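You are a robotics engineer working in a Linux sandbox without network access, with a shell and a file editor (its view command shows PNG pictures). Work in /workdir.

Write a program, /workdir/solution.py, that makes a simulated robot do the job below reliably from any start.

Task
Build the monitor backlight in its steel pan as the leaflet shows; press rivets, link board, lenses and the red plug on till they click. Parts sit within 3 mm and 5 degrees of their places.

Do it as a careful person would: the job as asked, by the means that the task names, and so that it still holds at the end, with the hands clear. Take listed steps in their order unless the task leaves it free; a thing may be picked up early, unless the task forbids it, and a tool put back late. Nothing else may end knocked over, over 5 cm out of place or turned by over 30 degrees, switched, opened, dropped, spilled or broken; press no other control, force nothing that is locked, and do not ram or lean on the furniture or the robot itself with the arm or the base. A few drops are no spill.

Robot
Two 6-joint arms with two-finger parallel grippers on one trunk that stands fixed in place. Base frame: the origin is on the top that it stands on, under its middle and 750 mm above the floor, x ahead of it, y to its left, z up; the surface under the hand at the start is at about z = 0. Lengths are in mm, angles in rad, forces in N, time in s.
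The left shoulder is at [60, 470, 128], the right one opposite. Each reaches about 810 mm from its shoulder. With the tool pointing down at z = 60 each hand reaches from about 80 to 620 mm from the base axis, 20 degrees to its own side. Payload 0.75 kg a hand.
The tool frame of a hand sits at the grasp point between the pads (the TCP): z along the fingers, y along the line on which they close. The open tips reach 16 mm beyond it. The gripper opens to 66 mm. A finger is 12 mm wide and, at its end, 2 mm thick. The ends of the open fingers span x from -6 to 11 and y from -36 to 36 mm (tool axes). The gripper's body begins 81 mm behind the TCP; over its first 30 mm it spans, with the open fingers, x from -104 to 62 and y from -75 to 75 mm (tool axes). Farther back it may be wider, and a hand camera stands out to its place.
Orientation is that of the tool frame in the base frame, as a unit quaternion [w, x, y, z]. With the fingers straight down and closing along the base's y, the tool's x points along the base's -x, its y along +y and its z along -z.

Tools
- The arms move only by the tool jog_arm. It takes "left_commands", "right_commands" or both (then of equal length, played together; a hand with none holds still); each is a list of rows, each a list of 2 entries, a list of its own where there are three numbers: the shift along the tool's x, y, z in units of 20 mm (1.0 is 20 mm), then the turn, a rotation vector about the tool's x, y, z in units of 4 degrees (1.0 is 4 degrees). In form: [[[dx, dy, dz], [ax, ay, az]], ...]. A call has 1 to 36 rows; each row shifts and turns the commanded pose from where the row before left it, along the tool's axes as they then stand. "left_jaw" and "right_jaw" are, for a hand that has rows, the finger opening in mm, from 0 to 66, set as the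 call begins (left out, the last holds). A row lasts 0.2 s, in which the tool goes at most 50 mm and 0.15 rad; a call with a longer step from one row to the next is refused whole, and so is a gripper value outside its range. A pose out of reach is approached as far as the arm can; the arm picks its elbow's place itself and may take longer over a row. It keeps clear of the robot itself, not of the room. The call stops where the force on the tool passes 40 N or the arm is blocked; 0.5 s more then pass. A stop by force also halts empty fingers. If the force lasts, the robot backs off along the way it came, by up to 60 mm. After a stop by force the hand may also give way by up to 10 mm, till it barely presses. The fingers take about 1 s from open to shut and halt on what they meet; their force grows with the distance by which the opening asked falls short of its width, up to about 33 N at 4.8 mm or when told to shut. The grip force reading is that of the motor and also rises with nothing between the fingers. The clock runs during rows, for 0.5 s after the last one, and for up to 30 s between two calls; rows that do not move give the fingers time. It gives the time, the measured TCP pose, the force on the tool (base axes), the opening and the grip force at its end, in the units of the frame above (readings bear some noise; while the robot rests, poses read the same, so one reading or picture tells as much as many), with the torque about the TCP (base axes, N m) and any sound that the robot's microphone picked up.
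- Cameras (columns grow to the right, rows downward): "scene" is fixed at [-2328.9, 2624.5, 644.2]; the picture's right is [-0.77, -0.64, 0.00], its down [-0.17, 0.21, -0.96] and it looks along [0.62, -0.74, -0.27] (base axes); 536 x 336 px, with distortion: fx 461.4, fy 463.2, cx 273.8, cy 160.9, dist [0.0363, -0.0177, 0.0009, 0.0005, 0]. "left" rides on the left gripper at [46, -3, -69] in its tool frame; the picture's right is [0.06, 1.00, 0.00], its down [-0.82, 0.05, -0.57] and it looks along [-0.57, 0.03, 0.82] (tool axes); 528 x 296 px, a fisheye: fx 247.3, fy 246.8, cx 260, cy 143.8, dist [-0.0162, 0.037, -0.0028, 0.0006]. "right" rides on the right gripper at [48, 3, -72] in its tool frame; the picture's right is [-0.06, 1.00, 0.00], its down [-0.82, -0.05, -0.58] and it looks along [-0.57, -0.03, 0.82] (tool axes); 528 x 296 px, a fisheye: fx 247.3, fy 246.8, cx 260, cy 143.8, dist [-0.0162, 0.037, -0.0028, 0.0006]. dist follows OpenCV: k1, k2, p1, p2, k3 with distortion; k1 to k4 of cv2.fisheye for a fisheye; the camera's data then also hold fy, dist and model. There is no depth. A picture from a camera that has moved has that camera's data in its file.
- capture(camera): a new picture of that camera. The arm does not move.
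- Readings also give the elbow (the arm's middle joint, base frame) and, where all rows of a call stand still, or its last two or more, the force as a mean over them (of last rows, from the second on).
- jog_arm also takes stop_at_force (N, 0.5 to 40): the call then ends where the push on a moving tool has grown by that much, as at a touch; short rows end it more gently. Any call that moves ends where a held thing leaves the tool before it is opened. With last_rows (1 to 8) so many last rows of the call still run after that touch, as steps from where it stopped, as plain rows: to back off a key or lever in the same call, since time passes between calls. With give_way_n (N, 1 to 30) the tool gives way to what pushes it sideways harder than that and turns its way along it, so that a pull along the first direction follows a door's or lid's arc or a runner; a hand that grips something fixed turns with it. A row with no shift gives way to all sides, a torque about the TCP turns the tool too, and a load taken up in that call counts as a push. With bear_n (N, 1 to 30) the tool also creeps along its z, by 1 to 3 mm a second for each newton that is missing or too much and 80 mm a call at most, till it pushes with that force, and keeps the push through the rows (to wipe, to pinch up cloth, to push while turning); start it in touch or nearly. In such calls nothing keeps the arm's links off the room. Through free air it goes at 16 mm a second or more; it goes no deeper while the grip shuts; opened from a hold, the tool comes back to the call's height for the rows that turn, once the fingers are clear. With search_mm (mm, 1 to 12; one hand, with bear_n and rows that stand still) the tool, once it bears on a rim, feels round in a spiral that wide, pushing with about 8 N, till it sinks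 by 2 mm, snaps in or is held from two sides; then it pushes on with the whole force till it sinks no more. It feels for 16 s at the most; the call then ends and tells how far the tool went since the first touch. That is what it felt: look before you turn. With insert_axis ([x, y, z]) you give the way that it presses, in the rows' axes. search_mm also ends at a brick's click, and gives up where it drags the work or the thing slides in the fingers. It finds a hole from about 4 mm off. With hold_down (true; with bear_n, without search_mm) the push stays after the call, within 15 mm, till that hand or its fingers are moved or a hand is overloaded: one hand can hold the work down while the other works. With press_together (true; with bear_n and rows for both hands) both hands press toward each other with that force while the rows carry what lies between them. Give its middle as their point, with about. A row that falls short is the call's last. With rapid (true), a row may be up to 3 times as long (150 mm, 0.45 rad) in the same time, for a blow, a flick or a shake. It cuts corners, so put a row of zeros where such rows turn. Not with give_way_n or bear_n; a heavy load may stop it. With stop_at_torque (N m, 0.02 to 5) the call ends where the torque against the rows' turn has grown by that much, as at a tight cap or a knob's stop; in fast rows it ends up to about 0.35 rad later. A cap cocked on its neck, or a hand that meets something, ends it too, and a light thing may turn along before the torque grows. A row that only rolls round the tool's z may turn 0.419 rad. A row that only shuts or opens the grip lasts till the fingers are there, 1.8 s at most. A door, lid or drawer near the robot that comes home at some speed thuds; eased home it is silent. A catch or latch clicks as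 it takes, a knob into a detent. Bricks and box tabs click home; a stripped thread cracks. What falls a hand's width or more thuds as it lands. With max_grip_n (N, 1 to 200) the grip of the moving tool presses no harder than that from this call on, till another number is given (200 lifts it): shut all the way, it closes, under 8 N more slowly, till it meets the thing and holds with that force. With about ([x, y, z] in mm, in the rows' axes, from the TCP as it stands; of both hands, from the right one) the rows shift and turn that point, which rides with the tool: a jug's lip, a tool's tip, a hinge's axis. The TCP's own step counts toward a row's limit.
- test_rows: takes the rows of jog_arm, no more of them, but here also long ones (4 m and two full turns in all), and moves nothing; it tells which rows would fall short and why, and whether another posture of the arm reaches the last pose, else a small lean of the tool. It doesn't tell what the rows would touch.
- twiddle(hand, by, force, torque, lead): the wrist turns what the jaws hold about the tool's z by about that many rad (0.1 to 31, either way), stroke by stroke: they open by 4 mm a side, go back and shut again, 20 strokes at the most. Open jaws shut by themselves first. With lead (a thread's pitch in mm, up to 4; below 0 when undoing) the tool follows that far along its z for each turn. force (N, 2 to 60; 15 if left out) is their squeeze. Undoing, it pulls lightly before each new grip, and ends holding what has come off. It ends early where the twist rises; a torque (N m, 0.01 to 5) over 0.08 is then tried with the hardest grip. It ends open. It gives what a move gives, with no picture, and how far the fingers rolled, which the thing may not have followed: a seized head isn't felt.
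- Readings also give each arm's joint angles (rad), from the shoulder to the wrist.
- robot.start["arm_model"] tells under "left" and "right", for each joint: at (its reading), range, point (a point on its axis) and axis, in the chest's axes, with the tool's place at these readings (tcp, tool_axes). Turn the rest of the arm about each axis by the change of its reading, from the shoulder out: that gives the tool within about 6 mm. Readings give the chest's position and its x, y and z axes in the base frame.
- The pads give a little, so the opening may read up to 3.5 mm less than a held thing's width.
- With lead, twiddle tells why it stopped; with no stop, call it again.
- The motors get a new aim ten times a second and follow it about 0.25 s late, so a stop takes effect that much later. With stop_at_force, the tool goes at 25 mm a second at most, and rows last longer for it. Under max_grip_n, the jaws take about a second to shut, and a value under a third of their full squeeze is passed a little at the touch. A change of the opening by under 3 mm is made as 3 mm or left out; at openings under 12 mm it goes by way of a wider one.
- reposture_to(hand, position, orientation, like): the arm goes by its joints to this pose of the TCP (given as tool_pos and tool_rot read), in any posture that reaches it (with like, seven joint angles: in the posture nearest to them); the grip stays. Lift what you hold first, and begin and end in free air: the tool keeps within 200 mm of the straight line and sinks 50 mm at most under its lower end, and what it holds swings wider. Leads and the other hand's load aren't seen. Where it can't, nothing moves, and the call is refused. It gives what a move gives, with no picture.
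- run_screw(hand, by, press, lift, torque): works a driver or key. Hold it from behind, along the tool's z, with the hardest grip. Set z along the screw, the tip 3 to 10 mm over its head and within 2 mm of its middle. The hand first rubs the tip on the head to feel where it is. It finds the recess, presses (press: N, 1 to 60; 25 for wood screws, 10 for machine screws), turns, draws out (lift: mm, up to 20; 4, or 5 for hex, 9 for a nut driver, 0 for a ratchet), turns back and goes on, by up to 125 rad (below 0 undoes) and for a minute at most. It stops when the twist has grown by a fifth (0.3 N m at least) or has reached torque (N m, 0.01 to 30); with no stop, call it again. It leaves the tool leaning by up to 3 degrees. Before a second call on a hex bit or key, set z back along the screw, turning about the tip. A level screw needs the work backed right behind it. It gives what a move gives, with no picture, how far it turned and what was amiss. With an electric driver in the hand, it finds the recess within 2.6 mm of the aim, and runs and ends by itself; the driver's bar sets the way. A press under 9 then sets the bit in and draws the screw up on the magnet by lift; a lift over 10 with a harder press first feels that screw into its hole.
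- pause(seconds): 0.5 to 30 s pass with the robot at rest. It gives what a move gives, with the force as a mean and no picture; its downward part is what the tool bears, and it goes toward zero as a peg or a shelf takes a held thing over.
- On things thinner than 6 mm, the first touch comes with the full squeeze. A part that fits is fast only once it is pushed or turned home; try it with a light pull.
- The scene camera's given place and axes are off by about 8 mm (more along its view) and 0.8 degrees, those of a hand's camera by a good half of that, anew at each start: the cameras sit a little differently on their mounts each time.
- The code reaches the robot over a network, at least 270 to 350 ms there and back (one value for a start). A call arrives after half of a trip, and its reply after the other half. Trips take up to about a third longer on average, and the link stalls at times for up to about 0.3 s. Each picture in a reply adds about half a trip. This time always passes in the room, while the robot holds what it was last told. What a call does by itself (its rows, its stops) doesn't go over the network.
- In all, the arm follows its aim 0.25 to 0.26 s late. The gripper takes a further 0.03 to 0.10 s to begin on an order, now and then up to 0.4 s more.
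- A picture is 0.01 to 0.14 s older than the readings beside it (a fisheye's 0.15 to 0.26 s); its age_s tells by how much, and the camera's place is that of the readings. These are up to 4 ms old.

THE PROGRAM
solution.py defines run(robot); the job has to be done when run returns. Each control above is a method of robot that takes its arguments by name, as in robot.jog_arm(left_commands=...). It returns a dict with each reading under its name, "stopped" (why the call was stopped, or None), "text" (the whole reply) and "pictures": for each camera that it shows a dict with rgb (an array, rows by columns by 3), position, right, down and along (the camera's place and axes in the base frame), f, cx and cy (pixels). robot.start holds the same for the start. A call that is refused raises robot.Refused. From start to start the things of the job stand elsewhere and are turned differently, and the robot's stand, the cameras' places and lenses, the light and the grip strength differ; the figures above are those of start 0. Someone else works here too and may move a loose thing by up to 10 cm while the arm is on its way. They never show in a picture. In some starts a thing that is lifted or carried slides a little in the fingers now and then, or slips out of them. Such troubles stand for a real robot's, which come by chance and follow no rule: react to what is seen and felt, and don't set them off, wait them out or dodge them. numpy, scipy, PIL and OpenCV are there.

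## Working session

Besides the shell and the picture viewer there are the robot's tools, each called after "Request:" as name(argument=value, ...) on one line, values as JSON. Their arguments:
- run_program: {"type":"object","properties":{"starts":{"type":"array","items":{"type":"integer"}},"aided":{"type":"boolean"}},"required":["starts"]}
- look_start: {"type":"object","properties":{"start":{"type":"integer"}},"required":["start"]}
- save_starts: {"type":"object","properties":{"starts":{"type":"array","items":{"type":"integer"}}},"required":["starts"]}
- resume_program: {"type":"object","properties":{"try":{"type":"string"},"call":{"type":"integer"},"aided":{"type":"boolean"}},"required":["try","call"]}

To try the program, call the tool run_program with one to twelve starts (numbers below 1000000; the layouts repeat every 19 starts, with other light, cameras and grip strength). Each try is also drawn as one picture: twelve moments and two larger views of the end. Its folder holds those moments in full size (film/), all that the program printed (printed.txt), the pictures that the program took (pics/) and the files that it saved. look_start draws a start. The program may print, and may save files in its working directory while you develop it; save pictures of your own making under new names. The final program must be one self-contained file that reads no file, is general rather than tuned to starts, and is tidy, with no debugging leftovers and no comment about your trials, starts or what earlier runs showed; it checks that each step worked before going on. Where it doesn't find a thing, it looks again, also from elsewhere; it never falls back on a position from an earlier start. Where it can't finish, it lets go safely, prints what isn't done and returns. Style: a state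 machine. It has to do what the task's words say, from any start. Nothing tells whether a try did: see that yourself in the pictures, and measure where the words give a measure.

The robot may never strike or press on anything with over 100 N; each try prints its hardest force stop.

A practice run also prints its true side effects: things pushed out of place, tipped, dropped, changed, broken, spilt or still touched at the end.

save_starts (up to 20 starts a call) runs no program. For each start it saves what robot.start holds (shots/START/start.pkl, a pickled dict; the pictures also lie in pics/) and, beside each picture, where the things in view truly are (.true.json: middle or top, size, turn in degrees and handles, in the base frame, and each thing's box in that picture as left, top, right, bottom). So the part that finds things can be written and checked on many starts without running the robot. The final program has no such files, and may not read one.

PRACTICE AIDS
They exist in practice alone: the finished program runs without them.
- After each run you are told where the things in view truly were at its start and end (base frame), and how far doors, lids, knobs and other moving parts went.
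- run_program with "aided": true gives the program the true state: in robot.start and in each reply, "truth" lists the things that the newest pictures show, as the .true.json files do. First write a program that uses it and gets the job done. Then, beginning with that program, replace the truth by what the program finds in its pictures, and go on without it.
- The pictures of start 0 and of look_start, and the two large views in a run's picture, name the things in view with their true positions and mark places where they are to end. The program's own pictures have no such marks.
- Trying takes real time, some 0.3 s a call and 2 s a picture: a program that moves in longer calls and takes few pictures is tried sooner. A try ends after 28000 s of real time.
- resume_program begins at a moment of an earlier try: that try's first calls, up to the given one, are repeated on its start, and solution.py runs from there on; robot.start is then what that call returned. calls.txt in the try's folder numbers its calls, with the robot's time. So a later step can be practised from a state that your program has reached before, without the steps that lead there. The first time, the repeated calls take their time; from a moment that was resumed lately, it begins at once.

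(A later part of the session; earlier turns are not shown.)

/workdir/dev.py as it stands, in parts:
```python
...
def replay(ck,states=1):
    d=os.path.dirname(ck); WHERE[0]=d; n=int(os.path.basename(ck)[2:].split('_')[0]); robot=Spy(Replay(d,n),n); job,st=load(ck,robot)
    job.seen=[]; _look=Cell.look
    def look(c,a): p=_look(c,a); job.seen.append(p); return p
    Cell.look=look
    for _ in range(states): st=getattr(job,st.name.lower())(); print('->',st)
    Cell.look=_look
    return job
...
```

```bash
cd /workdir && cat > t73.py <<'EOF'
from dev import *
import traceback
for f,n in (('029_start66/ck127_ALIGN',4),('029_start66/ck50_GRASP',1)):
    fs=glob.glob('runs/'+f+'.pkl') or sorted(glob.glob('runs/'+f.split('/')[0]+'/ck*_'+f.split('_')[-1]+'.pkl'))[:1]
    try: replay(fs[0],n)
    except Exception: print(traceback.format_exc()[-600:])
EOF
python3 t73.py 2>&1 | cut -c1-200 | grep -v "load (" | head -50; cat stub.py; cmp stub.py solution.py
```

```text
    lower [0 0 0 0 0 0] 6 [ 2.16 -1.44 -0.41] [ 4.35 10.11  7.76  2.12  2.28  5.08]
    held 0 0.65 [ 0.93 -0.38  1.2  -0.13  0.45  0.56]
    bearer 0.9 306 [ 0.15 -0.09  0.1 ] off [ 0.01 -0.2   0.1 ]
    tilt 0
-> State.FIT
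    lower [0 0 0 1 0 0] 6 [ 0.43 -0.49 -1.9 ] [4.64 8.08 6.67 2.8  2.37 5.11]
    tap [0. 0.] [ 0.43 -0.49  0.3 ]
-> State.PUSH
   [call 137]  {'heard': 'snap'}
    push 16 [ 0.53 -0.16 -0.95] True
-> State.CHECK
Traceback (most recent call last):
  File "/workdir/t73.py", line 5, in <module>
    try: replay(fs[0],n)
         ~~~~~~^^^^^^^^^
  File "/workdir/dev.py", line 158, in replay
    for _ in range(states): st=getattr(job,st.name.lower())(); print('->',st)
                               ~~~~~~~~~~~~~~~~~~~~~~~~~~~~^^
  File "/workdir/src/k_job.py", line 260, in check
    return self.accept()
           ~~~~~~~~~~~^^
  File "/workdir/src/k_job.py", line 276, in accept
    if taken > self.progress:
               ^^^^^^^^^^^^^
AttributeError: 'Job' object has no attribute 'progress'

    plan left True 0.19 [0, 0] 31.4 [34.  0. 15.]
   (replay skips 55 capture )
    lower [0 0 1 0 0 0] 6 [ 2.31  3.23 -4.6 ] [ 3.2 11.5  9.   2.   3.   5. ]
   (replay skips 57 reposture_to )
   (replay skips 58 jog_arm )
   (replay skips 59 jog_arm )
   (replay skips 60 jog_arm )
   (replay skips 61 jog_arm )
   (replay skips 62 reposture_to )
   (replay skips 63 jog_arm )
    confirm 0.25 253 -0.04 [-0.7   0.26 -0.08]
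-> State.INSPECT
import os,sys; os.environ['OPENBLAS_NUM_THREADS']='1'; sys.path.insert(0,'/workdir')
from dev import *
def run(robot):
    harness(robot)
```

Request:
run_program(starts=[76,78,79,82,83,86,88,89,90,91,92,93], aided=true)

```text
start 76: the program ran to its end; ended at 1141 s after 622 calls; force stops 0; side effects: none; picture: runs/030_start76/film.png
truly, at the start (base frame, mm): white light bar middle [378.0, 180.0, 19.0], turned 0.0 degrees; white light bar middle [378.0, 245.0, 19.0], turned 0.0 degrees; round lens middle [474.0, 29.0, 12.0], turned 139.0 degrees; round lens middle [411.0, -237.0, 12.0], turned 120.0 degrees; round lens middle [395.0, -331.0, 9.0], turned 1.0 degrees; black push rivet middle [428.0, -146.0, 13.0], turned -64.0 degrees; round lens middle [481.0, -331.0, 9.0], turned 111.0 degrees; round lens middle [544.0, -315.0, 9.0], turned 24.0 degrees; black push rivet middle [358.0, -255.0, 17.0], turned -90.0 degrees; green link board middle [296.0, -285.0, 15.0], turned 90.0 degrees; red power plug middle [430.0, 135.0, 13.0], turned -62.0 degrees; red power lead middle [438.0, 109.0, 29.0]; steel backlight pan middle [378.0, -5.0, 17.0], turned -90.0 degrees; black kit board middle [378.0, -5.0, 8.0], turned -90.0 degrees; leaflet middle [646.0, -5.0, 133.0], turned -90.0 degrees; feet carton middle [688.0, -435.0, 25.0], turned -83.0 degrees
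truly, at the end (base frame, mm): white light bar middle [406.0, 39.0, 20.0], turned 171.0 degrees; white light bar middle [421.0, -6.0, 19.0], turned -82.0 degrees; round lens middle [474.0, 29.0, 12.0], turned 139.0 degrees; round lens middle [411.0, -237.0, 12.0], turned 120.0 degrees; round lens middle [395.0, -331.0, 9.0], turned 1.0 degrees; black push rivet middle [428.0, -146.0, 13.0], turned -64.0 degrees; round lens middle [518.0, -159.0, 12.0], turned 158.0 degrees; round lens middle [481.0, -331.0, 9.0], turned 112.0 degrees; round lens middle [544.0, -315.0, 9.0], turned 24.0 degrees; black push rivet middle [358.0, -255.0, 17.0], turned -90.0 degrees; green link board middle [296.0, -285.0, 15.0], turned 90.0 degrees; red power plug middle [430.0, 135.0, 13.0], turned -64.0 degrees; yellow cloth middle [404.0, 422.0, 22.0], its own corners [[294.0, 391.0, 1.0], [417.0, 385.0, 1.0], [448.0, 503.0, 1.0], [375.0, 368.0, 22.0]], 18% lying open; red power lead middle [438.0, 108.0, 29.0]; coils carton middle [308.0, 434.0, -194.0], turned -91.0 degrees; black kit board middle [378.0, -5.0, 8.0], turned -90.0 degrees
truly, parts that move: spares box lid flap turns from 90 (shut) to 0 (open) degrees: 0 at the start, 0 to 0 on the way, 0 at the end; spares box lid turns from 90 (shut) to 0 (open) degrees: -0 at the start, -0 to -0 on the way, -0 at the end
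S B:igaf------uciS B:igaf-------af-------af-------af-------aLigaf-------af-------af-------af-------aLRiSSSSX. | 0/12 stopped in row 23 (left hand@455 cpu 95 real 1804

start 78: the program ran to its end; ended at 655 s after 328 calls; force stops 0; side effects: none; picture: runs/030_start78/film.png
truly, at the start (base frame, mm): white light bar middle [328.0, 230.0, 19.0], turned 0.0 degrees; white light bar middle [328.0, 295.0, 19.0], turned 0.0 degrees; round lens middle [283.0, -107.0, 12.0], turned -58.0 degrees; round lens middle [337.0, -213.0, 12.0], turned 119.0 degrees; round lens middle [371.0, -222.0, 12.0], turned -83.0 degrees; black push rivet middle [330.0, -118.0, 13.0], turned 18.0 degrees; round lens middle [470.0, -165.0, 12.0], turned -115.0 degrees; round lens middle [429.0, -230.0, 12.0], turned 85.0 degrees; round lens middle [478.0, -235.0, 12.0], turned -53.0 degrees; black push rivet middle [281.0, -330.0, 6.0], turned -146.0 degrees; green link board middle [246.0, -247.0, 15.0], turned -73.0 degrees; red power plug middle [421.0, 182.0, 13.0], turned 131.0 degrees; steel backlight pan middle [328.0, 45.0, 17.0], turned -90.0 degrees; black kit board middle [328.0, 45.0, 8.0], turned -90.0 degrees; red power lead middle [425.0, 123.0, 16.0]; leaflet middle [596.0, 45.0, 133.0], turned -90.0 degrees
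truly, at the end (base frame, mm): white light bar middle [362.0, 45.0, 19.0], turned -90.0 degrees; white light bar middle [293.0, 45.0, 19.0], turned -90.0 degrees; round lens middle [337.0, -213.0, 12.0], turned 119.0 degrees; round lens middle [371.0, -222.0, 12.0], turned -83.0 degrees; round lens middle [470.0, -165.0, 12.0], turned -115.0 degrees; round lens middle [429.0, -230.0, 12.0], turned 85.0 degrees; round lens middle [478.0, -235.0, 12.0], turned -53.0 degrees; black push rivet middle [281.0, -330.0, 6.0], turned -146.0 degrees; green link board middle [246.0, -247.0, 15.0], turned -73.0 degrees; red power plug middle [421.0, 182.0, 13.0], turned 131.0 degrees; yellow cloth middle [354.0, 472.0, 22.0], its own corners [[244.0, 441.0, 1.0], [367.0, 435.0, 1.0], [398.0, 553.0, 1.0], [325.0, 418.0, 22.0]], 18% lying open; red power lead middle [425.0, 123.0, 16.0]; steel backlight pan middle [328.0, 45.0, 17.0], turned -90.0 degrees; black kit board middle [328.0, 45.0, 8.0], turned -90.0 degrees; coils carton middle [258.0, 484.0, -194.0], turned -91.0 degrees; caddy middle [348.0, -422.0, -201.0], turned -90.0 degrees
truly, parts that move: spares box lid turns from 90 (shut) to 0 (open) degrees: -0 at the start, -0 to -0 on the way, -0 at the end; spares box lid flap turns from 90 (shut) to 0 (open) degrees: 0 at the start, 0 to 0 on the way, 0 at the end
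S B:igafuci B:igafuciSSSSS B:iSX. | 1/12 cpu 91 real 1069

start 79: the program ran to its end; ended at 1195 s after 655 calls; force stops 0; side effects: none; picture: runs/030_start79/film.png
truly, at the start (base frame, mm): white light bar middle [278.0, 180.0, 19.0], turned 0.0 degrees; white light bar middle [278.0, 245.0, 19.0], turned 0.0 degrees; round lens middle [266.0, -162.0, 12.0], turned -116.0 degrees; round lens middle [432.0, -334.0, 5.0], turned -144.0 degrees; round lens middle [410.0, -292.0, 12.0], turned -54.0 degrees; black push rivet middle [409.0, 79.0, 13.0], turned -54.0 degrees; round lens middle [305.0, -158.0, 12.0], turned 61.0 degrees; round lens middle [424.0, -236.0, 12.0], turned -62.0 degrees; round lens middle [308.0, -242.0, 12.0], turned -15.0 degrees; black push rivet middle [237.0, -383.0, 6.0], turned 86.0 degrees; green link board middle [190.0, -288.0, 15.0], turned 163.0 degrees; red power plug middle [272.0, 54.0, 16.0], turned 6.0 degrees; yellow cloth middle [304.0, 422.0, 22.0], its own corners [[194.0, 391.0, 1.0], [317.0, 385.0, 1.0], [348.0, 503.0, 1.0], [275.0, 368.0, 22.0]], 18% lying open; hinges carton middle [578.0, 465.0, 26.0], turned -93.0 degrees; bezel clips carton middle [588.0, 345.0, 21.0], turned -96.0 degrees; steel backlight pan middle [278.0, -5.0, 17.0], turned -90.0 degrees
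truly, at the end (base frame, mm): white light bar middle [280.0, 180.0, 19.0], turned 1.0 degrees; white light bar middle [323.0, -6.0, 18.0], turned -82.0 degrees; round lens middle [266.0, -162.0, 12.0], turned -116.0 degrees; round lens middle [432.0, -334.0, 5.0], turned -144.0 degrees; round lens middle [410.0, -292.0, 12.0], turned -54.0 degrees; black push rivet middle [409.0, 79.0, 13.0], turned -61.0 degrees; round lens middle [305.0, -158.0, 12.0], turned 61.0 degrees; round lens middle [424.0, -236.0, 12.0], turned -62.0 degrees; round lens middle [308.0, -242.0, 12.0], turned -15.0 degrees; black push rivet middle [237.0, -383.0, 6.0], turned 86.0 degrees; green link board middle [190.0, -288.0, 15.0], turned 163.0 degrees; red power plug middle [390.0, 43.0, 17.0], turned -77.0 degrees; yellow cloth middle [304.0, 422.0, 22.0], its own corners [[194.0, 391.0, 1.0], [317.0, 385.0, 1.0], [348.0, 503.0, 1.0], [275.0, 368.0, 22.0]], 18% lying open; red power lead middle [386.0, 72.0, 30.0]; bezel clips carton middle [588.0, 345.0, 21.0], turned -96.0 degrees; hinges carton middle [578.0, 465.0, 26.0], turned -93.0 degrees
S P:igLi B:igafuciS B:iS B:igaf-------af-------af-------af-------aLigaf-------af-------af-------af-------aLigaf-------af-------af-------XL. | 0/12 cpu 108 real 2002

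start 82: the program ran to its end; ended at 663 s after 340 calls; force stops 0; side effects: none; picture: runs/030_start82/film.png
truly, at the start (base frame, mm): white light bar middle [328.0, 230.0, 19.0], turned 0.0 degrees; white light bar middle [328.0, 295.0, 19.0], turned 0.0 degrees; round lens middle [432.0, -40.0, 12.0], turned -50.0 degrees; round lens middle [498.0, -280.0, 5.0], turned 124.0 degrees; round lens middle [329.0, -179.0, 12.0], turned -29.0 degrees; black push rivet middle [451.0, -156.0, 13.0], turned -80.0 degrees; round lens middle [468.0, -83.0, 12.0], turned -170.0 degrees; round lens middle [334.0, -267.0, 12.0], turned 141.0 degrees; round lens middle [433.0, -269.0, 12.0], turned 180.0 degrees; black push rivet middle [273.0, -176.0, 13.0], turned 25.0 degrees; green link board middle [261.0, -262.0, 15.0], turned -35.0 degrees; red power plug middle [453.0, 121.0, 13.0], turned -30.0 degrees; steel backlight pan middle [328.0, 45.0, 17.0], turned -90.0 degrees; black kit board middle [328.0, 45.0, 8.0], turned -90.0 degrees; red power lead middle [426.0, 151.0, 14.0]; leaflet middle [596.0, 45.0, 133.0], turned -90.0 degrees
truly, at the end (base frame, mm): white light bar middle [362.0, 44.0, 19.0], turned -90.0 degrees; white light bar middle [294.0, 44.0, 19.0], turned -90.0 degrees; round lens middle [432.0, -40.0, 12.0], turned -50.0 degrees; round lens middle [498.0, -280.0, 5.0], turned 124.0 degrees; round lens middle [329.0, -179.0, 12.0], turned -29.0 degrees; black push rivet middle [451.0, -156.0, 13.0], turned -80.0 degrees; round lens middle [468.0, -83.0, 12.0], turned -170.0 degrees; round lens middle [334.0, -267.0, 12.0], turned 141.0 degrees; round lens middle [433.0, -269.0, 12.0], turned 180.0 degrees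; black push rivet middle [273.0, -176.0, 13.0], turned 25.0 degrees; green link board middle [261.0, -262.0, 15.0], turned -35.0 degrees; red power plug middle [453.0, 121.0, 13.0], turned -30.0 degrees; yellow cloth middle [354.0, 472.0, 22.0], its own corners [[244.0, 441.0, 1.0], [368.0, 435.0, 1.0], [398.0, 552.0, 1.0], [325.0, 418.0, 22.0]], 18% lying open; red power lead middle [426.0, 151.0, 14.0]; steel backlight pan middle [328.0, 45.0, 17.0], turned -90.0 degrees; black kit board middle [328.0, 45.0, 8.0], turned -90.0 degrees
S B:igaf--uci B:igafuciSSS B:iSS B:iSX. | 1/12 cpu 99 real 1110

start 83: the program ran to its end; ended at 666 s after 332 calls; force stops 0; side effects: none; picture: runs/030_start83/film.png
truly, at the start (base frame, mm): white light bar middle [328.0, 230.0, 19.0], turned 0.0 degrees; white light bar middle [328.0, 295.0, 19.0], turned 0.0 degrees; round lens middle [429.0, -91.0, 12.0], turned 40.0 degrees; round lens middle [351.0, -282.0, 9.0], turned 153.0 degrees; round lens middle [422.0, -252.0, 12.0], turned 85.0 degrees; round lens middle [417.0, 187.0, 12.0], turned 96.0 degrees; round lens middle [462.0, -177.0, 12.0], turned 142.0 degrees; round lens middle [345.0, -215.0, 12.0], turned -13.0 degrees; black push rivet middle [240.0, -283.0, 6.0], turned 170.0 degrees; green link board middle [238.0, -180.0, 15.0], turned 0.0 degrees; red power plug middle [429.0, 59.0, 13.0], turned 9.0 degrees; red power lead middle [430.0, 109.0, 23.0]; steel backlight pan middle [328.0, 45.0, 17.0], turned -90.0 degrees; black kit board middle [328.0, 45.0, 8.0], turned -90.0 degrees; leaflet middle [601.0, 30.0, 133.0], turned -89.0 degrees; feet carton middle [638.0, -385.0, 25.0], turned -83.0 degrees
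truly, at the end (base frame, mm): white light bar middle [361.0, 45.0, 19.0], turned -90.0 degrees; white light bar middle [294.0, 45.0, 19.0], turned -90.0 degrees; round lens middle [429.0, -91.0, 12.0], turned 40.0 degrees; round lens middle [351.0, -282.0, 9.0], turned 153.0 degrees; round lens middle [422.0, -252.0, 12.0], turned 85.0 degrees; black push rivet middle [476.0, -99.0, 13.0], turned 36.0 degrees; round lens middle [417.0, 187.0, 12.0], turned 96.0 degrees; round lens middle [462.0, -177.0, 12.0], turned 142.0 degrees; round lens middle [345.0, -215.0, 12.0], turned -13.0 degrees; black push rivet middle [240.0, -283.0, 6.0], turned 170.0 degrees; green link board middle [238.0, -180.0, 15.0], turned 0.0 degrees; red power plug middle [429.0, 59.0, 13.0], turned 9.0 degrees; yellow cloth middle [354.0, 472.0, 22.0], its own corners [[244.0, 441.0, 1.0], [368.0, 435.0, 1.0], [398.0, 552.0, 1.0], [325.0, 418.0, 22.0]], 18% lying open; red power lead middle [430.0, 109.0, 23.0]; steel backlight pan middle [328.0, 45.0, 17.0], turned -90.0 degrees; black kit board middle [328.0, 45.0, 8.0], turned -90.0 degrees
S B:igafuci B:igafuciSS B:iSSS B:iSX. | 1/12 cpu 99 real 1113

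start 86: the program ran to its end; ended at 1366 s after 754 calls; force stops 0; side effects: none; picture: runs/030_start86/film.png
truly, at the start (base frame, mm): white light bar middle [328.0, 230.0, 19.0], turned 0.0 degrees; white light bar middle [328.0, 295.0, 19.0], turned 0.0 degrees; round lens middle [467.0, -44.0, 12.0], turned 178.0 degrees; round lens middle [328.0, -259.0, 12.0], turned 15.0 degrees; round lens middle [357.0, -182.0, 12.0], turned -35.0 degrees; black push rivet middle [468.0, -152.0, 13.0], turned 47.0 degrees; round lens middle [432.0, 11.0, 12.0], turned 52.0 degrees; round lens middle [349.0, -221.0, 12.0], turned -4.0 degrees; round lens middle [366.0, -284.0, 5.0], turned -75.0 degrees; black push rivet middle [242.0, -186.0, 13.0], turned -33.0 degrees; green link board middle [216.0, -284.0, 13.0], turned -149.0 degrees; red power plug middle [378.0, 187.0, 13.0], turned -6.0 degrees; red power lead middle [416.0, 164.0, 20.0]; steel backlight pan middle [328.0, 45.0, 17.0], turned -90.0 degrees; black kit board middle [328.0, 45.0, 8.0], turned -90.0 degrees; leaflet middle [596.0, 45.0, 133.0], turned -90.0 degrees
truly, at the end (base frame, mm): white light bar middle [362.0, 44.0, 19.0], turned -90.0 degrees; white light bar middle [295.0, 45.0, 19.0], turned -90.0 degrees; round lens middle [295.0, -13.0, 23.0], turned -180.0 degrees; round lens middle [295.0, 91.0, 23.0], turned -47.0 degrees; round lens middle [295.0, 39.0, 23.0], turned -11.0 degrees; round lens middle [363.0, 90.0, 23.0], turned 89.0 degrees; round lens middle [362.0, 38.0, 23.0], turned -26.0 degrees; black push rivet middle [295.0, -43.0, 19.0], turned 163.0 degrees; green link board middle [329.0, 137.0, 27.0], turned 90.0 degrees; red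 power plug middle [329.0, 137.0, 38.0], turned -89.0 degrees; yellow cloth middle [354.0, 472.0, 22.0], its own corners [[244.0, 441.0, 1.0], [367.0, 435.0, 1.0], [398.0, 553.0, 1.0], [325.0, 418.0, 22.0]], 18% lying open; red power lead middle [389.0, 133.0, 53.0]; steel backlight pan middle [329.0, 45.0, 17.0], turned -90.0 degrees; black kit board middle [328.0, 45.0, 8.0], turned -90.0 degrees; coils carton middle [258.0, 484.0, -194.0], turned -91.0 degrees; sockets carton middle [378.0, 484.0, -196.0], turned -95.0 degrees
S B:igafuci B:igafuciSSS B:i R:igLigafuc R:igafuc K:igLigafuc L:igafuc L:igafucigafucPc L:igafuc L:igafuc L:igafucPc L:igaf-uc P:igaf-------af-------af----uaf-----ucA. | 12/12 cpu 142 real 2447

start 88: the program ran to its end; ended at 681 s after 336 calls; force stops 0; side effects: none; picture: runs/030_start88/film.png
truly, at the start (base frame, mm): white light bar middle [328.0, 230.0, 19.0], turned 0.0 degrees; white light bar middle [328.0, 295.0, 19.0], turned 0.0 degrees; round lens middle [341.0, -138.0, 12.0], turned 15.0 degrees; round lens middle [396.0, -217.0, 12.0], turned -44.0 degrees; round lens middle [471.0, -188.0, 12.0], turned -128.0 degrees; black push rivet middle [438.0, -136.0, 13.0], turned -39.0 degrees; round lens middle [294.0, -125.0, 12.0], turned 24.0 degrees; round lens middle [341.0, -189.0, 12.0], turned 167.0 degrees; round lens middle [354.0, -242.0, 12.0], turned -57.0 degrees; black push rivet middle [271.0, -156.0, 13.0], turned 42.0 degrees; green link board middle [310.0, -317.0, 8.0], turned -140.0 degrees; red power plug middle [467.0, 31.0, 13.0], turned 81.0 degrees; steel backlight pan middle [328.0, 45.0, 17.0], turned -90.0 degrees; red power lead middle [416.0, 60.0, 17.0]; black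 kit board middle [328.0, 45.0, 8.0], turned -90.0 degrees; leaflet middle [596.0, 45.0, 133.0], turned -90.0 degrees
truly, at the end (base frame, mm): white light bar middle [362.0, 45.0, 19.0], turned -90.0 degrees; white light bar middle [293.0, 46.0, 19.0], turned -90.0 degrees; round lens middle [341.0, -138.0, 12.0], turned 15.0 degrees; round lens middle [396.0, -217.0, 12.0], turned -44.0 degrees; round lens middle [471.0, -188.0, 12.0], turned -128.0 degrees; black push rivet middle [438.0, -136.0, 13.0], turned -39.0 degrees; round lens middle [341.0, -189.0, 12.0], turned 167.0 degrees; round lens middle [354.0, -242.0, 12.0], turned -57.0 degrees; black push rivet middle [271.0, -156.0, 13.0], turned 42.0 degrees; green link board middle [310.0, -317.0, 8.0], turned -140.0 degrees; red power plug middle [467.0, 31.0, 13.0], turned 81.0 degrees; yellow cloth middle [354.0, 472.0, 22.0], its own corners [[244.0, 441.0, 1.0], [367.0, 435.0, 1.0], [398.0, 553.0, 1.0], [325.0, 418.0, 22.0]], 18% lying open; steel backlight pan middle [328.0, 45.0, 17.0], turned -90.0 degrees; black kit board middle [328.0, 45.0, 8.0], turned -90.0 degrees; red power lead middle [416.0, 60.0, 17.0]; coils carton middle [258.0, 484.0, -194.0], turned -91.0 degrees
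S B:ig B:igafuci B:igafuciS B:iSSSS B:iSX. | 1/12 cpu 110 real 1164

start 89: the program ran to its end; ended at 1125 s after 580 calls; force stops 0; side effects: none; picture: runs/030_start89/film.png
truly, at the start (base frame, mm): white light bar middle [328.0, 230.0, 19.0], turned 0.0 degrees; white light bar middle [328.0, 295.0, 19.0], turned 0.0 degrees; round lens middle [428.0, 51.0, 12.0], turned 137.0 degrees; round lens middle [395.0, -213.0, 12.0], turned -4.0 degrees; round lens middle [399.0, -267.0, 12.0], turned 150.0 degrees; round lens middle [311.0, -135.0, 12.0], turned -116.0 degrees; round lens middle [467.0, -245.0, 12.0], turned -12.0 degrees; round lens middle [341.0, -223.0, 12.0], turned -180.0 degrees; black push rivet middle [257.0, -294.0, 6.0], turned 88.0 degrees; green link board middle [271.0, -205.0, 15.0], turned -173.0 degrees; red power plug middle [377.0, 185.0, 13.0], turned 10.0 degrees; steel backlight pan middle [328.0, 45.0, 17.0], turned -90.0 degrees; black kit board middle [328.0, 45.0, 8.0], turned -90.0 degrees; red power lead middle [407.0, 168.0, 20.0]; leaflet middle [596.0, 45.0, 133.0], turned -90.0 degrees
truly, at the end (base frame, mm): white light bar middle [294.0, 45.0, 19.0], turned -90.0 degrees; white light bar middle [362.0, 45.0, 19.0], turned -90.0 degrees; round lens middle [294.0, -13.0, 23.0], turned 88.0 degrees; round lens middle [294.0, 39.0, 23.0], turned 27.0 degrees; round lens middle [294.0, 91.0, 23.0], turned -121.0 degrees; black push rivet middle [294.0, -43.0, 19.0], turned 43.0 degrees; round lens middle [362.0, -13.0, 23.0], turned -135.0 degrees; round lens middle [363.0, 91.0, 23.0], turned 57.0 degrees; round lens middle [362.0, 39.0, 23.0], turned -120.0 degrees; green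 link board middle [328.0, 137.0, 27.0], turned 90.0 degrees; red power plug middle [328.0, 138.0, 38.0], turned -90.0 degrees; yellow cloth middle [354.0, 472.0, 22.0], its own corners [[244.0, 441.0, 1.0], [367.0, 435.0, 1.0], [398.0, 553.0, 1.0], [325.0, 418.0, 22.0]], 18% lying open; red power lead middle [386.0, 146.0, 24.0]; steel backlight pan middle [328.0, 45.0, 17.0], turned -90.0 degrees; black kit board middle [328.0, 45.0, 8.0], turned -90.0 degrees; coils carton middle [258.0, 484.0, -194.0], turned -91.0 degrees
S B:igafuci B:igafuciS B:i R:igafuc R:igiS R:igafucPc K:igafuc L:igafuc L:igafucPc L:igafuc L:igafucPc L:igafuc L:igafucPc P:igaf-----ucA. | 12/12 cpu 125 real 1938

start 90: the program ran to its end; ended at 2156 s after 1108 calls; force stops 0; side effects: none; picture: runs/030_start90/film.png
truly, at the start (base frame, mm): white light bar middle [328.0, 230.0, 19.0], turned 0.0 degrees; white light bar middle [328.0, 295.0, 19.0], turned 0.0 degrees; round lens middle [426.0, 49.0, 12.0], turned 166.0 degrees; round lens middle [516.0, -187.0, 5.0], turned 77.0 degrees; round lens middle [416.0, -192.0, 12.0], turned 83.0 degrees; black push rivet middle [361.0, -97.0, 13.0], turned -67.0 degrees; round lens middle [368.0, -143.0, 12.0], turned 87.0 degrees; round lens middle [435.0, -253.0, 12.0], turned -32.0 degrees; round lens middle [339.0, -265.0, 12.0], turned -126.0 degrees; black push rivet middle [280.0, -178.0, 13.0], turned 90.0 degrees; green link board middle [244.0, -285.0, 13.0], turned -32.0 degrees; red power plug middle [322.0, 103.0, 16.0], turned 12.0 degrees; red power lead middle [378.0, 120.0, 37.0]; steel backlight pan middle [328.0, 45.0, 17.0], turned -90.0 degrees; black kit board middle [328.0, 45.0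, 8.0], turned -90.0 degrees; leaflet middle [596.0, 45.0, 133.0], turned -90.0 degrees
truly, at the end (base frame, mm): white light bar middle [295.0, 45.0, 19.0], turned -90.0 degrees; white light bar middle [362.0, 44.0, 19.0], turned -90.0 degrees; round lens middle [362.0, -14.0, 23.0], turned 118.0 degrees; round lens middle [295.0, 91.0, 23.0], turned 87.0 degrees; round lens middle [362.0, 38.0, 23.0], turned -20.0 degrees; round lens middle [362.0, 90.0, 23.0], turned -139.0 degrees; black push rivet middle [362.0, -44.0, 19.0], turned -52.0 degrees; green link board middle [328.0, 136.0, 27.0], turned 90.0 degrees; red power plug middle [409.0, 195.0, 15.0], turned 94.0 degrees; yellow cloth middle [354.0, 472.0, 22.0], its own corners [[244.0, 441.0, 1.0], [368.0, 435.0, 1.0], [398.0, 552.0, 1.0], [325.0, 418.0, 22.0]], 18% lying open; red power lead middle [416.0, 156.0, 29.0]; steel backlight pan middle [328.0, 44.0, 17.0], turned -90.0 degrees; black kit board middle [328.0, 45.0, 8.0], turned -90.0 degrees; coils carton middle [258.0, 484.0, -194.0], turned -91.0 degrees; caddy middle [348.0, -422.0, -201.0], turned -90.0 degrees; bezel clips carton middle [638.0, 395.0, 21.0], turned -96.0 degrees
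truly, parts that move: spares box lid turns from 90 (shut) to 0 (open) degrees: -0 at the start, -0 to -0 on the way, -0 at the end; spares box lid flap turns from 90 (shut) to 0 (open) degrees: 0 at the start, 0 to 0 on the way, 0 at the end; spares box right lid wing turns from 90 (shut) to 0 (open) degrees: 0 at the start, 0 to 0 on the way, 0 at the end
S P:igLi B:igafuci B:igafuci R:igafucPc R:igLigafuc K:igafuc L:igaf--uc L:igafuc L:igaf--uc L:igaf-uafuc L:igafuc L:igLigafuc P:igLigLigLigLigLigLigLigLigLigLigLigLigLigLigLigLigLigLigLigLigLigLigLigLX. | 11/12 pop@301 cpu 274 real 3536

start 91: the program ran to its end; ended at 677 s after 336 calls; force stops 0; side effects: none; picture: runs/030_start91/film.png
truly, at the start (base frame, mm): white light bar middle [328.0, 230.0, 19.0], turned 0.0 degrees; white light bar middle [328.0, 295.0, 19.0], turned 0.0 degrees; round lens middle [468.0, 147.0, 12.0], turned -100.0 degrees; round lens middle [486.0, -218.0, 12.0], turned 42.0 degrees; round lens middle [344.0, -301.0, 5.0], turned -106.0 degrees; black push rivet middle [469.0, -73.0, 13.0], turned 13.0 degrees; round lens middle [320.0, -128.0, 12.0], turned 140.0 degrees; round lens middle [351.0, -183.0, 12.0], turned 93.0 degrees; round lens middle [497.0, -280.0, 5.0], turned -17.0 degrees; black push rivet middle [257.0, -231.0, 13.0], turned -12.0 degrees; green link board middle [307.0, -284.0, 12.0], turned -3.0 degrees; red power plug middle [423.0, 18.0, 14.0], turned -39.0 degrees; red power lead middle [425.0, 80.0, 27.0]; steel backlight pan middle [328.0, 45.0, 17.0], turned -90.0 degrees; black kit board middle [328.0, 45.0, 8.0], turned -90.0 degrees; leaflet middle [599.0, 65.0, 133.0], turned -90.0 degrees
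truly, at the end (base frame, mm): white light bar middle [362.0, 45.0, 19.0], turned -90.0 degrees; white light bar middle [294.0, 45.0, 19.0], turned -90.0 degrees; round lens middle [468.0, 147.0, 12.0], turned -100.0 degrees; round lens middle [486.0, -218.0, 12.0], turned 42.0 degrees; round lens middle [344.0, -301.0, 5.0], turned -106.0 degrees; black push rivet middle [469.0, -73.0, 13.0], turned 13.0 degrees; round lens middle [320.0, -128.0, 12.0], turned 140.0 degrees; round lens middle [351.0, -183.0, 12.0], turned 93.0 degrees; round lens middle [497.0, -280.0, 5.0], turned -17.0 degrees; black push rivet middle [257.0, -231.0, 13.0], turned -12.0 degrees; green link board middle [307.0, -284.0, 12.0], turned -3.0 degrees; yellow cloth middle [354.0, 472.0, 22.0], its own corners [[244.0, 441.0, 1.0], [367.0, 435.0, 1.0], [398.0, 553.0, 1.0], [325.0, 418.0, 22.0]], 18% lying open; red power lead middle [425.0, 80.0, 27.0]; steel backlight pan middle [328.0, 45.0, 17.0], turned -90.0 degrees; black kit board middle [328.0, 45.0, 8.0], turned -90.0 degrees; coils carton middle [258.0, 484.0, -194.0], turned -91.0 degrees
S B:igafuci B:igafuciSSS B:iS B:iSS B:iX. | 1/12 cpu 100 real 1107

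start 92: the program ran to its end; ended at 658 s after 335 calls; force stops 0; side effects: none; picture: runs/030_start92/film.png
truly, at the start (base frame, mm): white light bar middle [328.0, 230.0, 19.0], turned 0.0 degrees; white light bar middle [328.0, 295.0, 19.0], turned 0.0 degrees; round lens middle [455.0, 84.0, 12.0], turned 102.0 degrees; round lens middle [365.0, -281.0, 9.0], turned 22.0 degrees; round lens middle [482.0, -241.0, 12.0], turned 169.0 degrees; black push rivet middle [423.0, -57.0, 13.0], turned -9.0 degrees; round lens middle [421.0, 69.0, 12.0], turned 95.0 degrees; round lens middle [399.0, -239.0, 12.0], turned -72.0 degrees; round lens middle [467.0, -207.0, 12.0], turned -84.0 degrees; black push rivet middle [321.0, -350.0, 6.0], turned -44.0 degrees; green link board middle [257.0, -168.0, 15.0], turned -155.0 degrees; red power plug middle [443.0, 121.0, 13.0], turned 26.0 degrees; red power lead middle [413.0, 138.0, 23.0]; steel backlight pan middle [328.0, 45.0, 17.0], turned -90.0 degrees; black kit board middle [328.0, 45.0, 8.0], turned -90.0 degrees; feet carton middle [638.0, -385.0, 25.0], turned -83.0 degrees
truly, at the end (base frame, mm): white light bar middle [362.0, 45.0, 19.0], turned -90.0 degrees; white light bar middle [294.0, 45.0, 19.0], turned -90.0 degrees; round lens middle [455.0, 84.0, 12.0], turned 102.0 degrees; round lens middle [365.0, -281.0, 9.0], turned 22.0 degrees; round lens middle [482.0, -241.0, 12.0], turned 169.0 degrees; black push rivet middle [423.0, -57.0, 13.0], turned -9.0 degrees; round lens middle [421.0, 69.0, 12.0], turned 95.0 degrees; round lens middle [399.0, -239.0, 12.0], turned -72.0 degrees; round lens middle [467.0, -207.0, 12.0], turned -84.0 degrees; black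 push rivet middle [321.0, -350.0, 6.0], turned -44.0 degrees; green link board middle [257.0, -168.0, 15.0], turned -155.0 degrees; red power plug middle [443.0, 121.0, 13.0], turned 26.0 degrees; yellow cloth middle [354.0, 472.0, 22.0], its own corners [[244.0, 441.0, 1.0], [367.0, 435.0, 1.0], [398.0, 553.0, 1.0], [325.0, 418.0, 22.0]], 18% lying open; red power lead middle [413.0, 138.0, 23.0]; steel backlight pan middle [328.0, 45.0, 17.0], turned -90.0 degrees; black kit board middle [328.0, 45.0, 8.0], turned -90.0 degrees
truly, parts that move: spares box lid turns from 90 (shut) to 0 (open) degrees: -0 at the start, -0 to -0 on the way, -0 at the end
S B:igafuci B:igafuciSS B:iSSS B:iSX. | 1/12 cpu 97 real 1105

start 93: the program ran to its end; ended at 806 s after 412 calls; force stops 0; side effects: none; picture: runs/030_start93/film.png
truly, at the start (base frame, mm): white light bar middle [378.0, 230.0, 19.0], turned 0.0 degrees; white light bar middle [378.0, 295.0, 19.0], turned 0.0 degrees; round lens middle [520.0, -82.0, 12.0], turned 180.0 degrees; round lens middle [412.0, -280.0, 9.0], turned -177.0 degrees; round lens middle [499.0, -273.0, 12.0], turned 50.0 degrees; black push rivet middle [519.0, 9.0, 13.0], turned 24.0 degrees; round lens middle [484.0, -88.0, 12.0], turned 61.0 degrees; round lens middle [532.0, -237.0, 12.0], turned -106.0 degrees; round lens middle [388.0, -225.0, 12.0], turned 36.0 degrees; black push rivet middle [338.0, -257.0, 13.0], turned -25.0 degrees; green link board middle [288.0, -180.0, 15.0], turned 0.0 degrees; red power plug middle [376.0, 98.0, 16.0], turned -74.0 degrees; red power lead middle [414.0, 81.0, 18.0]; steel backlight pan middle [378.0, 45.0, 17.0], turned -90.0 degrees; black kit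 board middle [378.0, 45.0, 8.0], turned -90.0 degrees; leaflet middle [650.0, 67.0, 133.0], turned -91.0 degrees
truly, at the end (base frame, mm): white light bar middle [344.0, 45.0, 19.0], turned -90.0 degrees; white light bar middle [412.0, 45.0, 19.0], turned -90.0 degrees; round lens middle [520.0, -82.0, 12.0], turned 180.0 degrees; round lens middle [412.0, -280.0, 9.0], turned -177.0 degrees; round lens middle [499.0, -273.0, 12.0], turned 50.0 degrees; black push rivet middle [519.0, 9.0, 13.0], turned 24.0 degrees; round lens middle [484.0, -88.0, 12.0], turned 61.0 degrees; round lens middle [532.0, -237.0, 12.0], turned -106.0 degrees; round lens middle [388.0, -225.0, 12.0], turned 36.0 degrees; black push rivet middle [338.0, -257.0, 13.0], turned -25.0 degrees; green link board middle [288.0, -180.0, 15.0], turned 0.0 degrees; red power plug middle [450.0, 196.0, 16.0], turned 120.0 degrees; yellow cloth middle [404.0, 472.0, 22.0], its own corners [[294.0, 441.0, 1.0], [417.0, 435.0, 1.0], [448.0, 553.0, 1.0], [375.0, 418.0, 22.0]], 18% lying open; red power lead middle [450.0, 136.0, 31.0]; steel backlight pan middle [378.0, 45.0, 17.0], turned -90.0 degrees; black kit board middle [378.0, 45.0, 8.0], turned -90.0 degrees
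S P:igLi B:igafuciS B:i B:ig B:igafuciSSS B:iSS B:iSX. | 1/12 cpu 122 real 1287
```

```bash
cd /workdir; grep -v "lower \|load (" runs/030_start78/log.txt | sed -n 1,60p | cut -c1-150
```

```text
CALIBRATE  n=0 t=0
SURVEY  n=28 t=64.9
    seen light bar [  0.07 184.98  20.19] 1.71 [0.   0.01 1.  ]
    seen light bar [  0.19 249.7   20.61] 1.26 [ 0.01 -0.09  1.  ]
    seen link board [ -82.07 -291.94   15.11] 1.42 [-0.01  0.01  1.  ]
    seen link board [ -42.   -261.     19.03] -0.7 [ 0.81 -0.59 -0.09]
    seen link board [ -78.8  -271.2    14.85] -0.84 [-0.33 -0.91 -0.26]
    cord end [np.float64(0.0625), np.float64(0.5)]
    seen plug [ 93.3  136.82  13.98] 2.88 [ 0.66 -0.75  0.09]
    cord end [np.float64(0.03333333333333333), np.float64(0.045454545454545456)]
    seen plug [119.27  63.38  20.93] -1.39 [ 0.51 -0.7  -0.5 ]
    cord end [np.float64(0.02631578947368421), np.float64(0.19230769230769232)]
    seen plug [ 83.   113.7   20.67] -0.94 [ 0.   -0.5  -0.87]
    cord end [np.float64(0.05555555555555555), np.float64(0.03333333333333333)]
    seen plug [120.63   0.85  26.91] -1.87 [ 0.43 -0.25 -0.87]
    seen lens [   9.12 -257.88   11.26] 2.88 [-0.   -0.01  1.  ]
    seen lens [  43.17 -266.89   11.54] 2.79 [-0.01  0.01  1.  ]
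    seen lens [ -44.85 -151.7    11.2 ] 2.59 [-0.02  0.01  1.  ]
    seen lens [ 101.22 -275.14   11.94] 2.89 [-0.02 -0.01  1.  ]
    seen lens [ 142.33 -210.04   11.75] 2.61 [-0.07  0.    1.  ]
    seen lens [ 150.18 -280.06   11.84] 2.53 [-0.02 -0.05  1.  ]
    seen lens [-166.4   236.4    11.41] -1.75 [ 0.    0.5  -0.87]
    seen lens [-165.    256.     12.42] -2.07 [ 0.    0.5  -0.87]
    seen rivet [ -47.74 -374.9     6.13] 1.7 [-0.86 -0.49  0.16]
    seen rivet [   2.2  -163.02   12.75] 0.74 [-0.27  0.96  0.11]
    seen rivet [ 94.92 130.84  28.81] 0.13 [ 0.27 -0.14 -0.95]
    seen rivet [ 95.48 312.12  16.82] -2.11 [ 0.43  0.25 -0.87]
    seen rivet [ -20.  -250.    16.7] -2.47 [0. 0. 1.]
    seen rivet [ -20.  -200.    16.7] -2.43 [0. 0. 1.]
    parts ligh(0,185) ligh(0,250) link(-82,-292) plug(93,137) lens(101,-275) lens(9,-258) lens(43,-267) lens(142,-210) lens(-45,-152) lens(150,-280) r
CHOOSE  n=46 t=94.6
INSPECT light bar n=46 t=94.6
    seen light bar [ -0.01 184.94  19.89] 1.63 [-0.    0.01  1.  ]
    belief [ -0.  184.9  19.9] tilt 1 truth [ 0.   0.1 -0.9] 0 cpu 2.9
GRASP light bar n=50 t=132.3
    plan left True 0.19 [0, 0] 31.4 [34.  0. 15.]
    confirm 0.92 254 0.68 [-0.03 -0.   -0.11]
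    at [-0.4  -1.26 -0.17]
    grip 16.7 18.4
ALIGN light bar n=59 t=149.4
    held 0 0.82 [-0.27 -0.15  0.75 -0.15 -0.31 -0.37]
    tilt 0
    belief [35.  -0.9 31. ] tilt 0 truth [ 0.  -0.1  0. ] 1 cpu 0.6
FIT light bar n=64 t=157.9
    tap [0. 0.] [ 0.1 -0.4 -0.2]
PUSH light bar n=67 t=164.5
CHECK light bar n=70 t=168.9
    belief [34.  -0.  19.2] tilt 0 truth [ 0.   0.  -0.2] 0 cpu 0.0
INSPECT light bar n=70 t=168.9
    seen light bar [33.39 -0.12 19.93] 0.92 [-0.01  0.    1.  ]
    belief [33.4 -0.1 19.2] tilt 0 truth [ 0.6  0.1 -0.2] 0 cpu 3.0
CHOOSE  n=74 t=178.3
INSPECT light bar n=74 t=178.3
    seen light bar [ -0.13 250.1   20.16] 1.62 [ 0.   -0.01  1.  ]
    seen light bar [ -0.14 250.1   20.16] 1.65 [ 0.   -0.01  1.  ]
    belief [ -0.1 250.1  20.2] tilt 1 truth [ 0.1 -0.1 -1.2] 0 cpu 4.5
GRASP light bar n=78 t=188.9
    plan left True 0.18 [0, 0] 31.4 [-34.05   0.09  15.  ]
    confirm 0.89 255 0.77 [-0.05 -0.12 -0.23]
    at [-0.29  0.33 -0.27]
```

```bash
cd /workdir && grep -v "lower \|load (" runs/030_start79/log.txt | awk '/GRASP light/{f=1} f' | sed -n 1,50p | cut -c1-150
```

```text
GRASP light bar n=81 t=199.1
    plan left True 0.19 [0, 0] 31.4 [34.  0. 15.]
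    confirm 0.89 264 0.74 [-0.1  -0.08 -0.13]
    at [-0.41 -0.1   0.15]
    grip 16.7 18.4
ALIGN light bar n=90 t=217.0
    held 0 0.7 [ 0.24  0.22  0.4  -0.06 -0.03  0.26]
    tilt 0
    belief [33.6 -0.7 30. ] tilt 0 truth [-0.6  0.7 -1. ] 0 cpu 0.6
FIT light bar n=95 t=225.6
    tap [0. 0.] [0.72 0.58 0.19]
PUSH light bar n=98 t=232.2
CHECK light bar n=101 t=236.6
    belief [33.6 -0.8 19.1] tilt 0 truth [ 0.4  0.8 -0.1] 0 cpu 0.0
INSPECT light bar n=101 t=236.6
    seen light bar [33.55 -0.75 19.08] 0.14 [-0.  0.  1.]
    belief [33.6 -0.8 19.1] tilt 0 truth [ 0.4  0.8 -0.1] 0 cpu 0.7
SURVEY  n=105 t=244.0
    seen light bar [34.18 -0.07 19.58] 0.8 [ 0.01 -0.    1.  ]
    parts ligh(-0,185) link(-88,-283) plug(112,48) lens(-12,-157) lens(132,-287) lens(27,-153) lens(30,-237) lens(146,-230) lens(153,-329) rive(-41,-3
CHOOSE  n=145 t=314.2
INSPECT light bar n=145 t=314.2
    seen light bar [33.55 -0.75 19.08] 0.13 [-0.  0.  1.]
    belief [34.2 -0.1 19.6] tilt 1 truth [-0.2  0.1 -0.6] 0 cpu 0.8
SURVEY  n=149 t=329.4
    seen light bar [34.1  -0.24 19.75] 0.83 [ 0.01 -0.    1.  ]
    parts ligh(-0,185) link(-88,-283) plug(112,48) lens(-12,-157) lens(132,-287) lens(27,-153) lens(30,-237) lens(146,-230) lens(153,-329) rive(-41,-3
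CHOOSE  n=189 t=401.1
INSPECT light bar n=189 t=401.1
    seen light bar [ -0.32 184.96  19.71] 1.65 [-0.    0.03  1.  ]
    seen light bar [ -0.31 184.96  19.7 ] 1.68 [-0.    0.03  1.  ]
    belief [ -0.3 185.   19.7] tilt 2 truth [ 0.3  0.  -0.7] 0 cpu 4.7
GRASP light bar n=193 t=414.7
    plan left True 0.21 [0, 0] 31.4 [33.55 -0.76 14.83]
    confirm 0.88 267 0.67 [ 0.13 -0.03 -0.18]
    at [-0.84 -0.92 -0.32]
    grip 16.9 18.4
ALIGN light bar n=202 t=432.9
    held 0 0.75 [-0.36 -0.28  0.37 -0.49 -0.16 -0.55]
    tilt 0
    belief [34.9 -0.9 31.3] tilt 1 truth [-0.9 -0.1 -0.3] 2 cpu 0.6
FIT light bar n=207 t=441.1
    tap [0. 0.] [ 0.22 -0.56  6.45]
    trial [ 0.22 -0.56  6.45] False
    tap [-0.2  0.4] [ 0.82 -1.01  6.45]
    trial [ 0.82 -1.01  6.45] False
    tap [-0.2  0.4] [-0.17 -1.43  6.35]
    trial [-0.16 -1.41  6.34] False
    tap [-0.2  0.4] [ 1.3  -1.51  6.15]
    trial [ 1.4  -1.61  6.15] False
```

```bash
cd /workdir && cat > t74.py <<'EOF'
import re,glob,sys,collections
D=collections.defaultdict(list)
for f in sorted(glob.glob(f'runs/{sys.argv[1]}_start*/log.txt')):
    cur=None; last=None
    for l in open(f):
        if re.match(r'[A-Z]{3}',l): cur=l.split(); continue
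        w=l.split()
        if w and w[0]=='confirm':
            last=(float(w[1]),float(w[3]))
            if cur[0]!='AUDIT': D[cur[0],cur[1]].append(last)
        if w and w[0]=='audit': D['AUDIT',w[1]].append(last)
for k in sorted(D):
    v=sorted(D[k],key=lambda e:.6*e[0]+e[1]); print(k,len(v),' '.join(f'{s:.2f}/{g:.2f}' for s,g in v[:9]),'... max',v[-1])
EOF
python3 t74.py 030; sed -n '/^def locate/,/^def best_views/p' bak/src_029/i_find.py | head -70; grep -h "seen light bar" runs/030_start{78,82,83,88,91,92}/log.txt | awk '{print}' | grep -v "18[45]\.\|2[45][09]\." | cut -c18-70 | head -40 | paste - - 
```

```text
('AUDIT', 'lens') 12 0.60/0.49 0.54/0.56 0.54/0.60 0.66/0.54 0.68/0.55 0.80/0.56 0.70/0.66 0.53/0.83 0.69/0.74 ... max (0.77, 0.92)
('AUDIT', 'plug') 2 0.92/0.67 0.85/0.94 ... max (0.85, 0.94)
('AUDIT', 'rivet') 4 0.64/1.47 0.97/1.97 0.93/2.01 0.95/2.08 ... max (0.95, 2.08)
('CHECK', 'lens') 6 0.22/0.40 0.63/0.58 0.73/0.78 0.84/0.76 0.82/0.79 0.73/0.90 ... max (0.73, 0.9)
('CHECK', 'rivet') 2 0.89/1.48 0.89/2.05 ... max (0.89, 2.05)
('GRASP', 'lens') 20 0.81/0.34 0.80/0.53 0.93/0.58 0.72/1.01 0.95/1.25 0.95/1.42 0.82/1.50 1.00/1.54 0.98/1.56 ... max (1.0, 2.43)
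('GRASP', 'light') 27 0.92/0.55 0.85/0.62 0.82/0.66 0.87/0.64 0.91/0.62 0.91/0.64 0.86/0.67 0.87/0.67 0.91/0.65 ... max (0.93, 0.76)
('GRASP', 'link') 4 0.95/0.42 0.79/0.71 0.84/0.80 0.90/0.87 ... max (0.9, 0.87)
('GRASP', 'plug') 29 0.94/1.22 0.98/1.33 0.89/1.40 0.96/1.36 0.84/1.49 0.95/1.43 0.78/1.54 0.86/1.52 0.86/1.58 ... max (0.99, 2.19)
('GRASP', 'rivet') 9 0.24/-1.16 0.65/0.36 0.63/0.44 0.67/0.53 0.60/0.60 0.83/0.51 0.83/0.74 0.83/1.32 0.78/1.46 ... max (0.78, 1.46)
r [33.39 -0.12 19.93] 0.92 [-0.01  0.    1.  ]	r [-34.   -10.    16.44] 0.13 [ 0.   -0.02  1.  ]
r [-34.    -0.    19.56] 0.18 [-0.04 -0.04  1.  ]	r [33.    8.   22.31] -0.02 [0. 0. 1.]
r [-34.73   0.    19.65] 0.2 [-0.04 -0.04  1.  ]	r [33.43 -8.29 25.35] -0.07 [ 0.   -0.03  1.  ]
r [-34.04   0.06  19.27] 0.18 [ 0. -0.  1.]	r [ 34.   -10.    22.39] -0.03 [0. 0. 1.]
r [-34.    -0.    19.56] 0.16 [-0.04 -0.04  1.  ]	r [33.   -0.   23.68] -0.03 [-0.01 -0.01  1.  ]
r [-34.67  -0.44  19.71] 0.74 [-0. -0.  1.]	r [33.43  7.71 20.9 ] -0.08 [0.   0.02 1.  ]
r [-34.   -14.    20.69] 0.14 [0.02 0.02 1.  ]	r [-34.06  -7.94  16.44] 0.2 [ 0.   -0.02  1.  ]
r [-34.31  -8.    16.44] 0.11 [ 0.   -0.02  1.  ]	r [34.   -0.   22.28] -0.01 [ 0.02 -0.    1.  ]
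r [34.51 -0.48 19.67] 0.95 [0.01 0.   1.  ]	r [-33.94  -0.02  19.29] 0.17 [ 0. -0.  1.]
r [-33.94  -0.02  19.29] 0.18 [ 0. -0.  1.]	r [-33.94  -0.02  19.29] 0.15 [ 0. -0.  1.]
r [-33.99  -0.49  19.7 ] 0.86 [0.01 0.   1.  ]	r [-166.5   318.5     8.07] -0.05 [-0.47  0.    0.88]
r [35.   -8.   25.38] -0.02 [ 0.02 -0.02  1.  ]	r [-34.  -14.   20.7] 0.12 [0.02 0.02 1.  ]
r [-33.94  -8.01  16.48] 0.18 [ 0.   -0.02  1.  ]	r [-34.     0.    15.24] 0.19 [0. 0. 1.]
r [-248.    237.      8.07] 0.17 [-0.03  0.    1.  ]	r [-33.96  -0.44  19.65] 0.75 [0.01 0.   1.  ]
r [34.57  7.71 22.32] -0.06 [0. 0. 1.]	r [-33.94  -0.02  19.29] 0.07 [ 0. -0.  1.]
r [-34.    -8.    16.48] -0.02 [ 0.   -0.02  1.  ]	r [35.    6.   22.32] -0.01 [0. 0. 1.]
r [33.51 -0.23 19.81] 0.9 [ 0. -0.  1.]	r [-33.   -12.    16.56] 0.16 [ 0.   -0.02  1.  ]
r [-33.    -2.    16.71] 0.17 [ 0.   -0.02  1.  ]	r [33.69 30.46 21.43] -0.03 [0.01 0.01 1.  ]
r [-33.77  -0.32  19.67] 0.77 [-0.01  0.    1.  ]	r [-34.   -14.    20.69] 0.08 [0.02 0.02 1.  ]
r [-34.09  -7.97  16.56] 0.16 [ 0.   -0.02  1.  ]	r [-34.07   0.03  19.33] 0.08 [ 0. -0.  1.]
```

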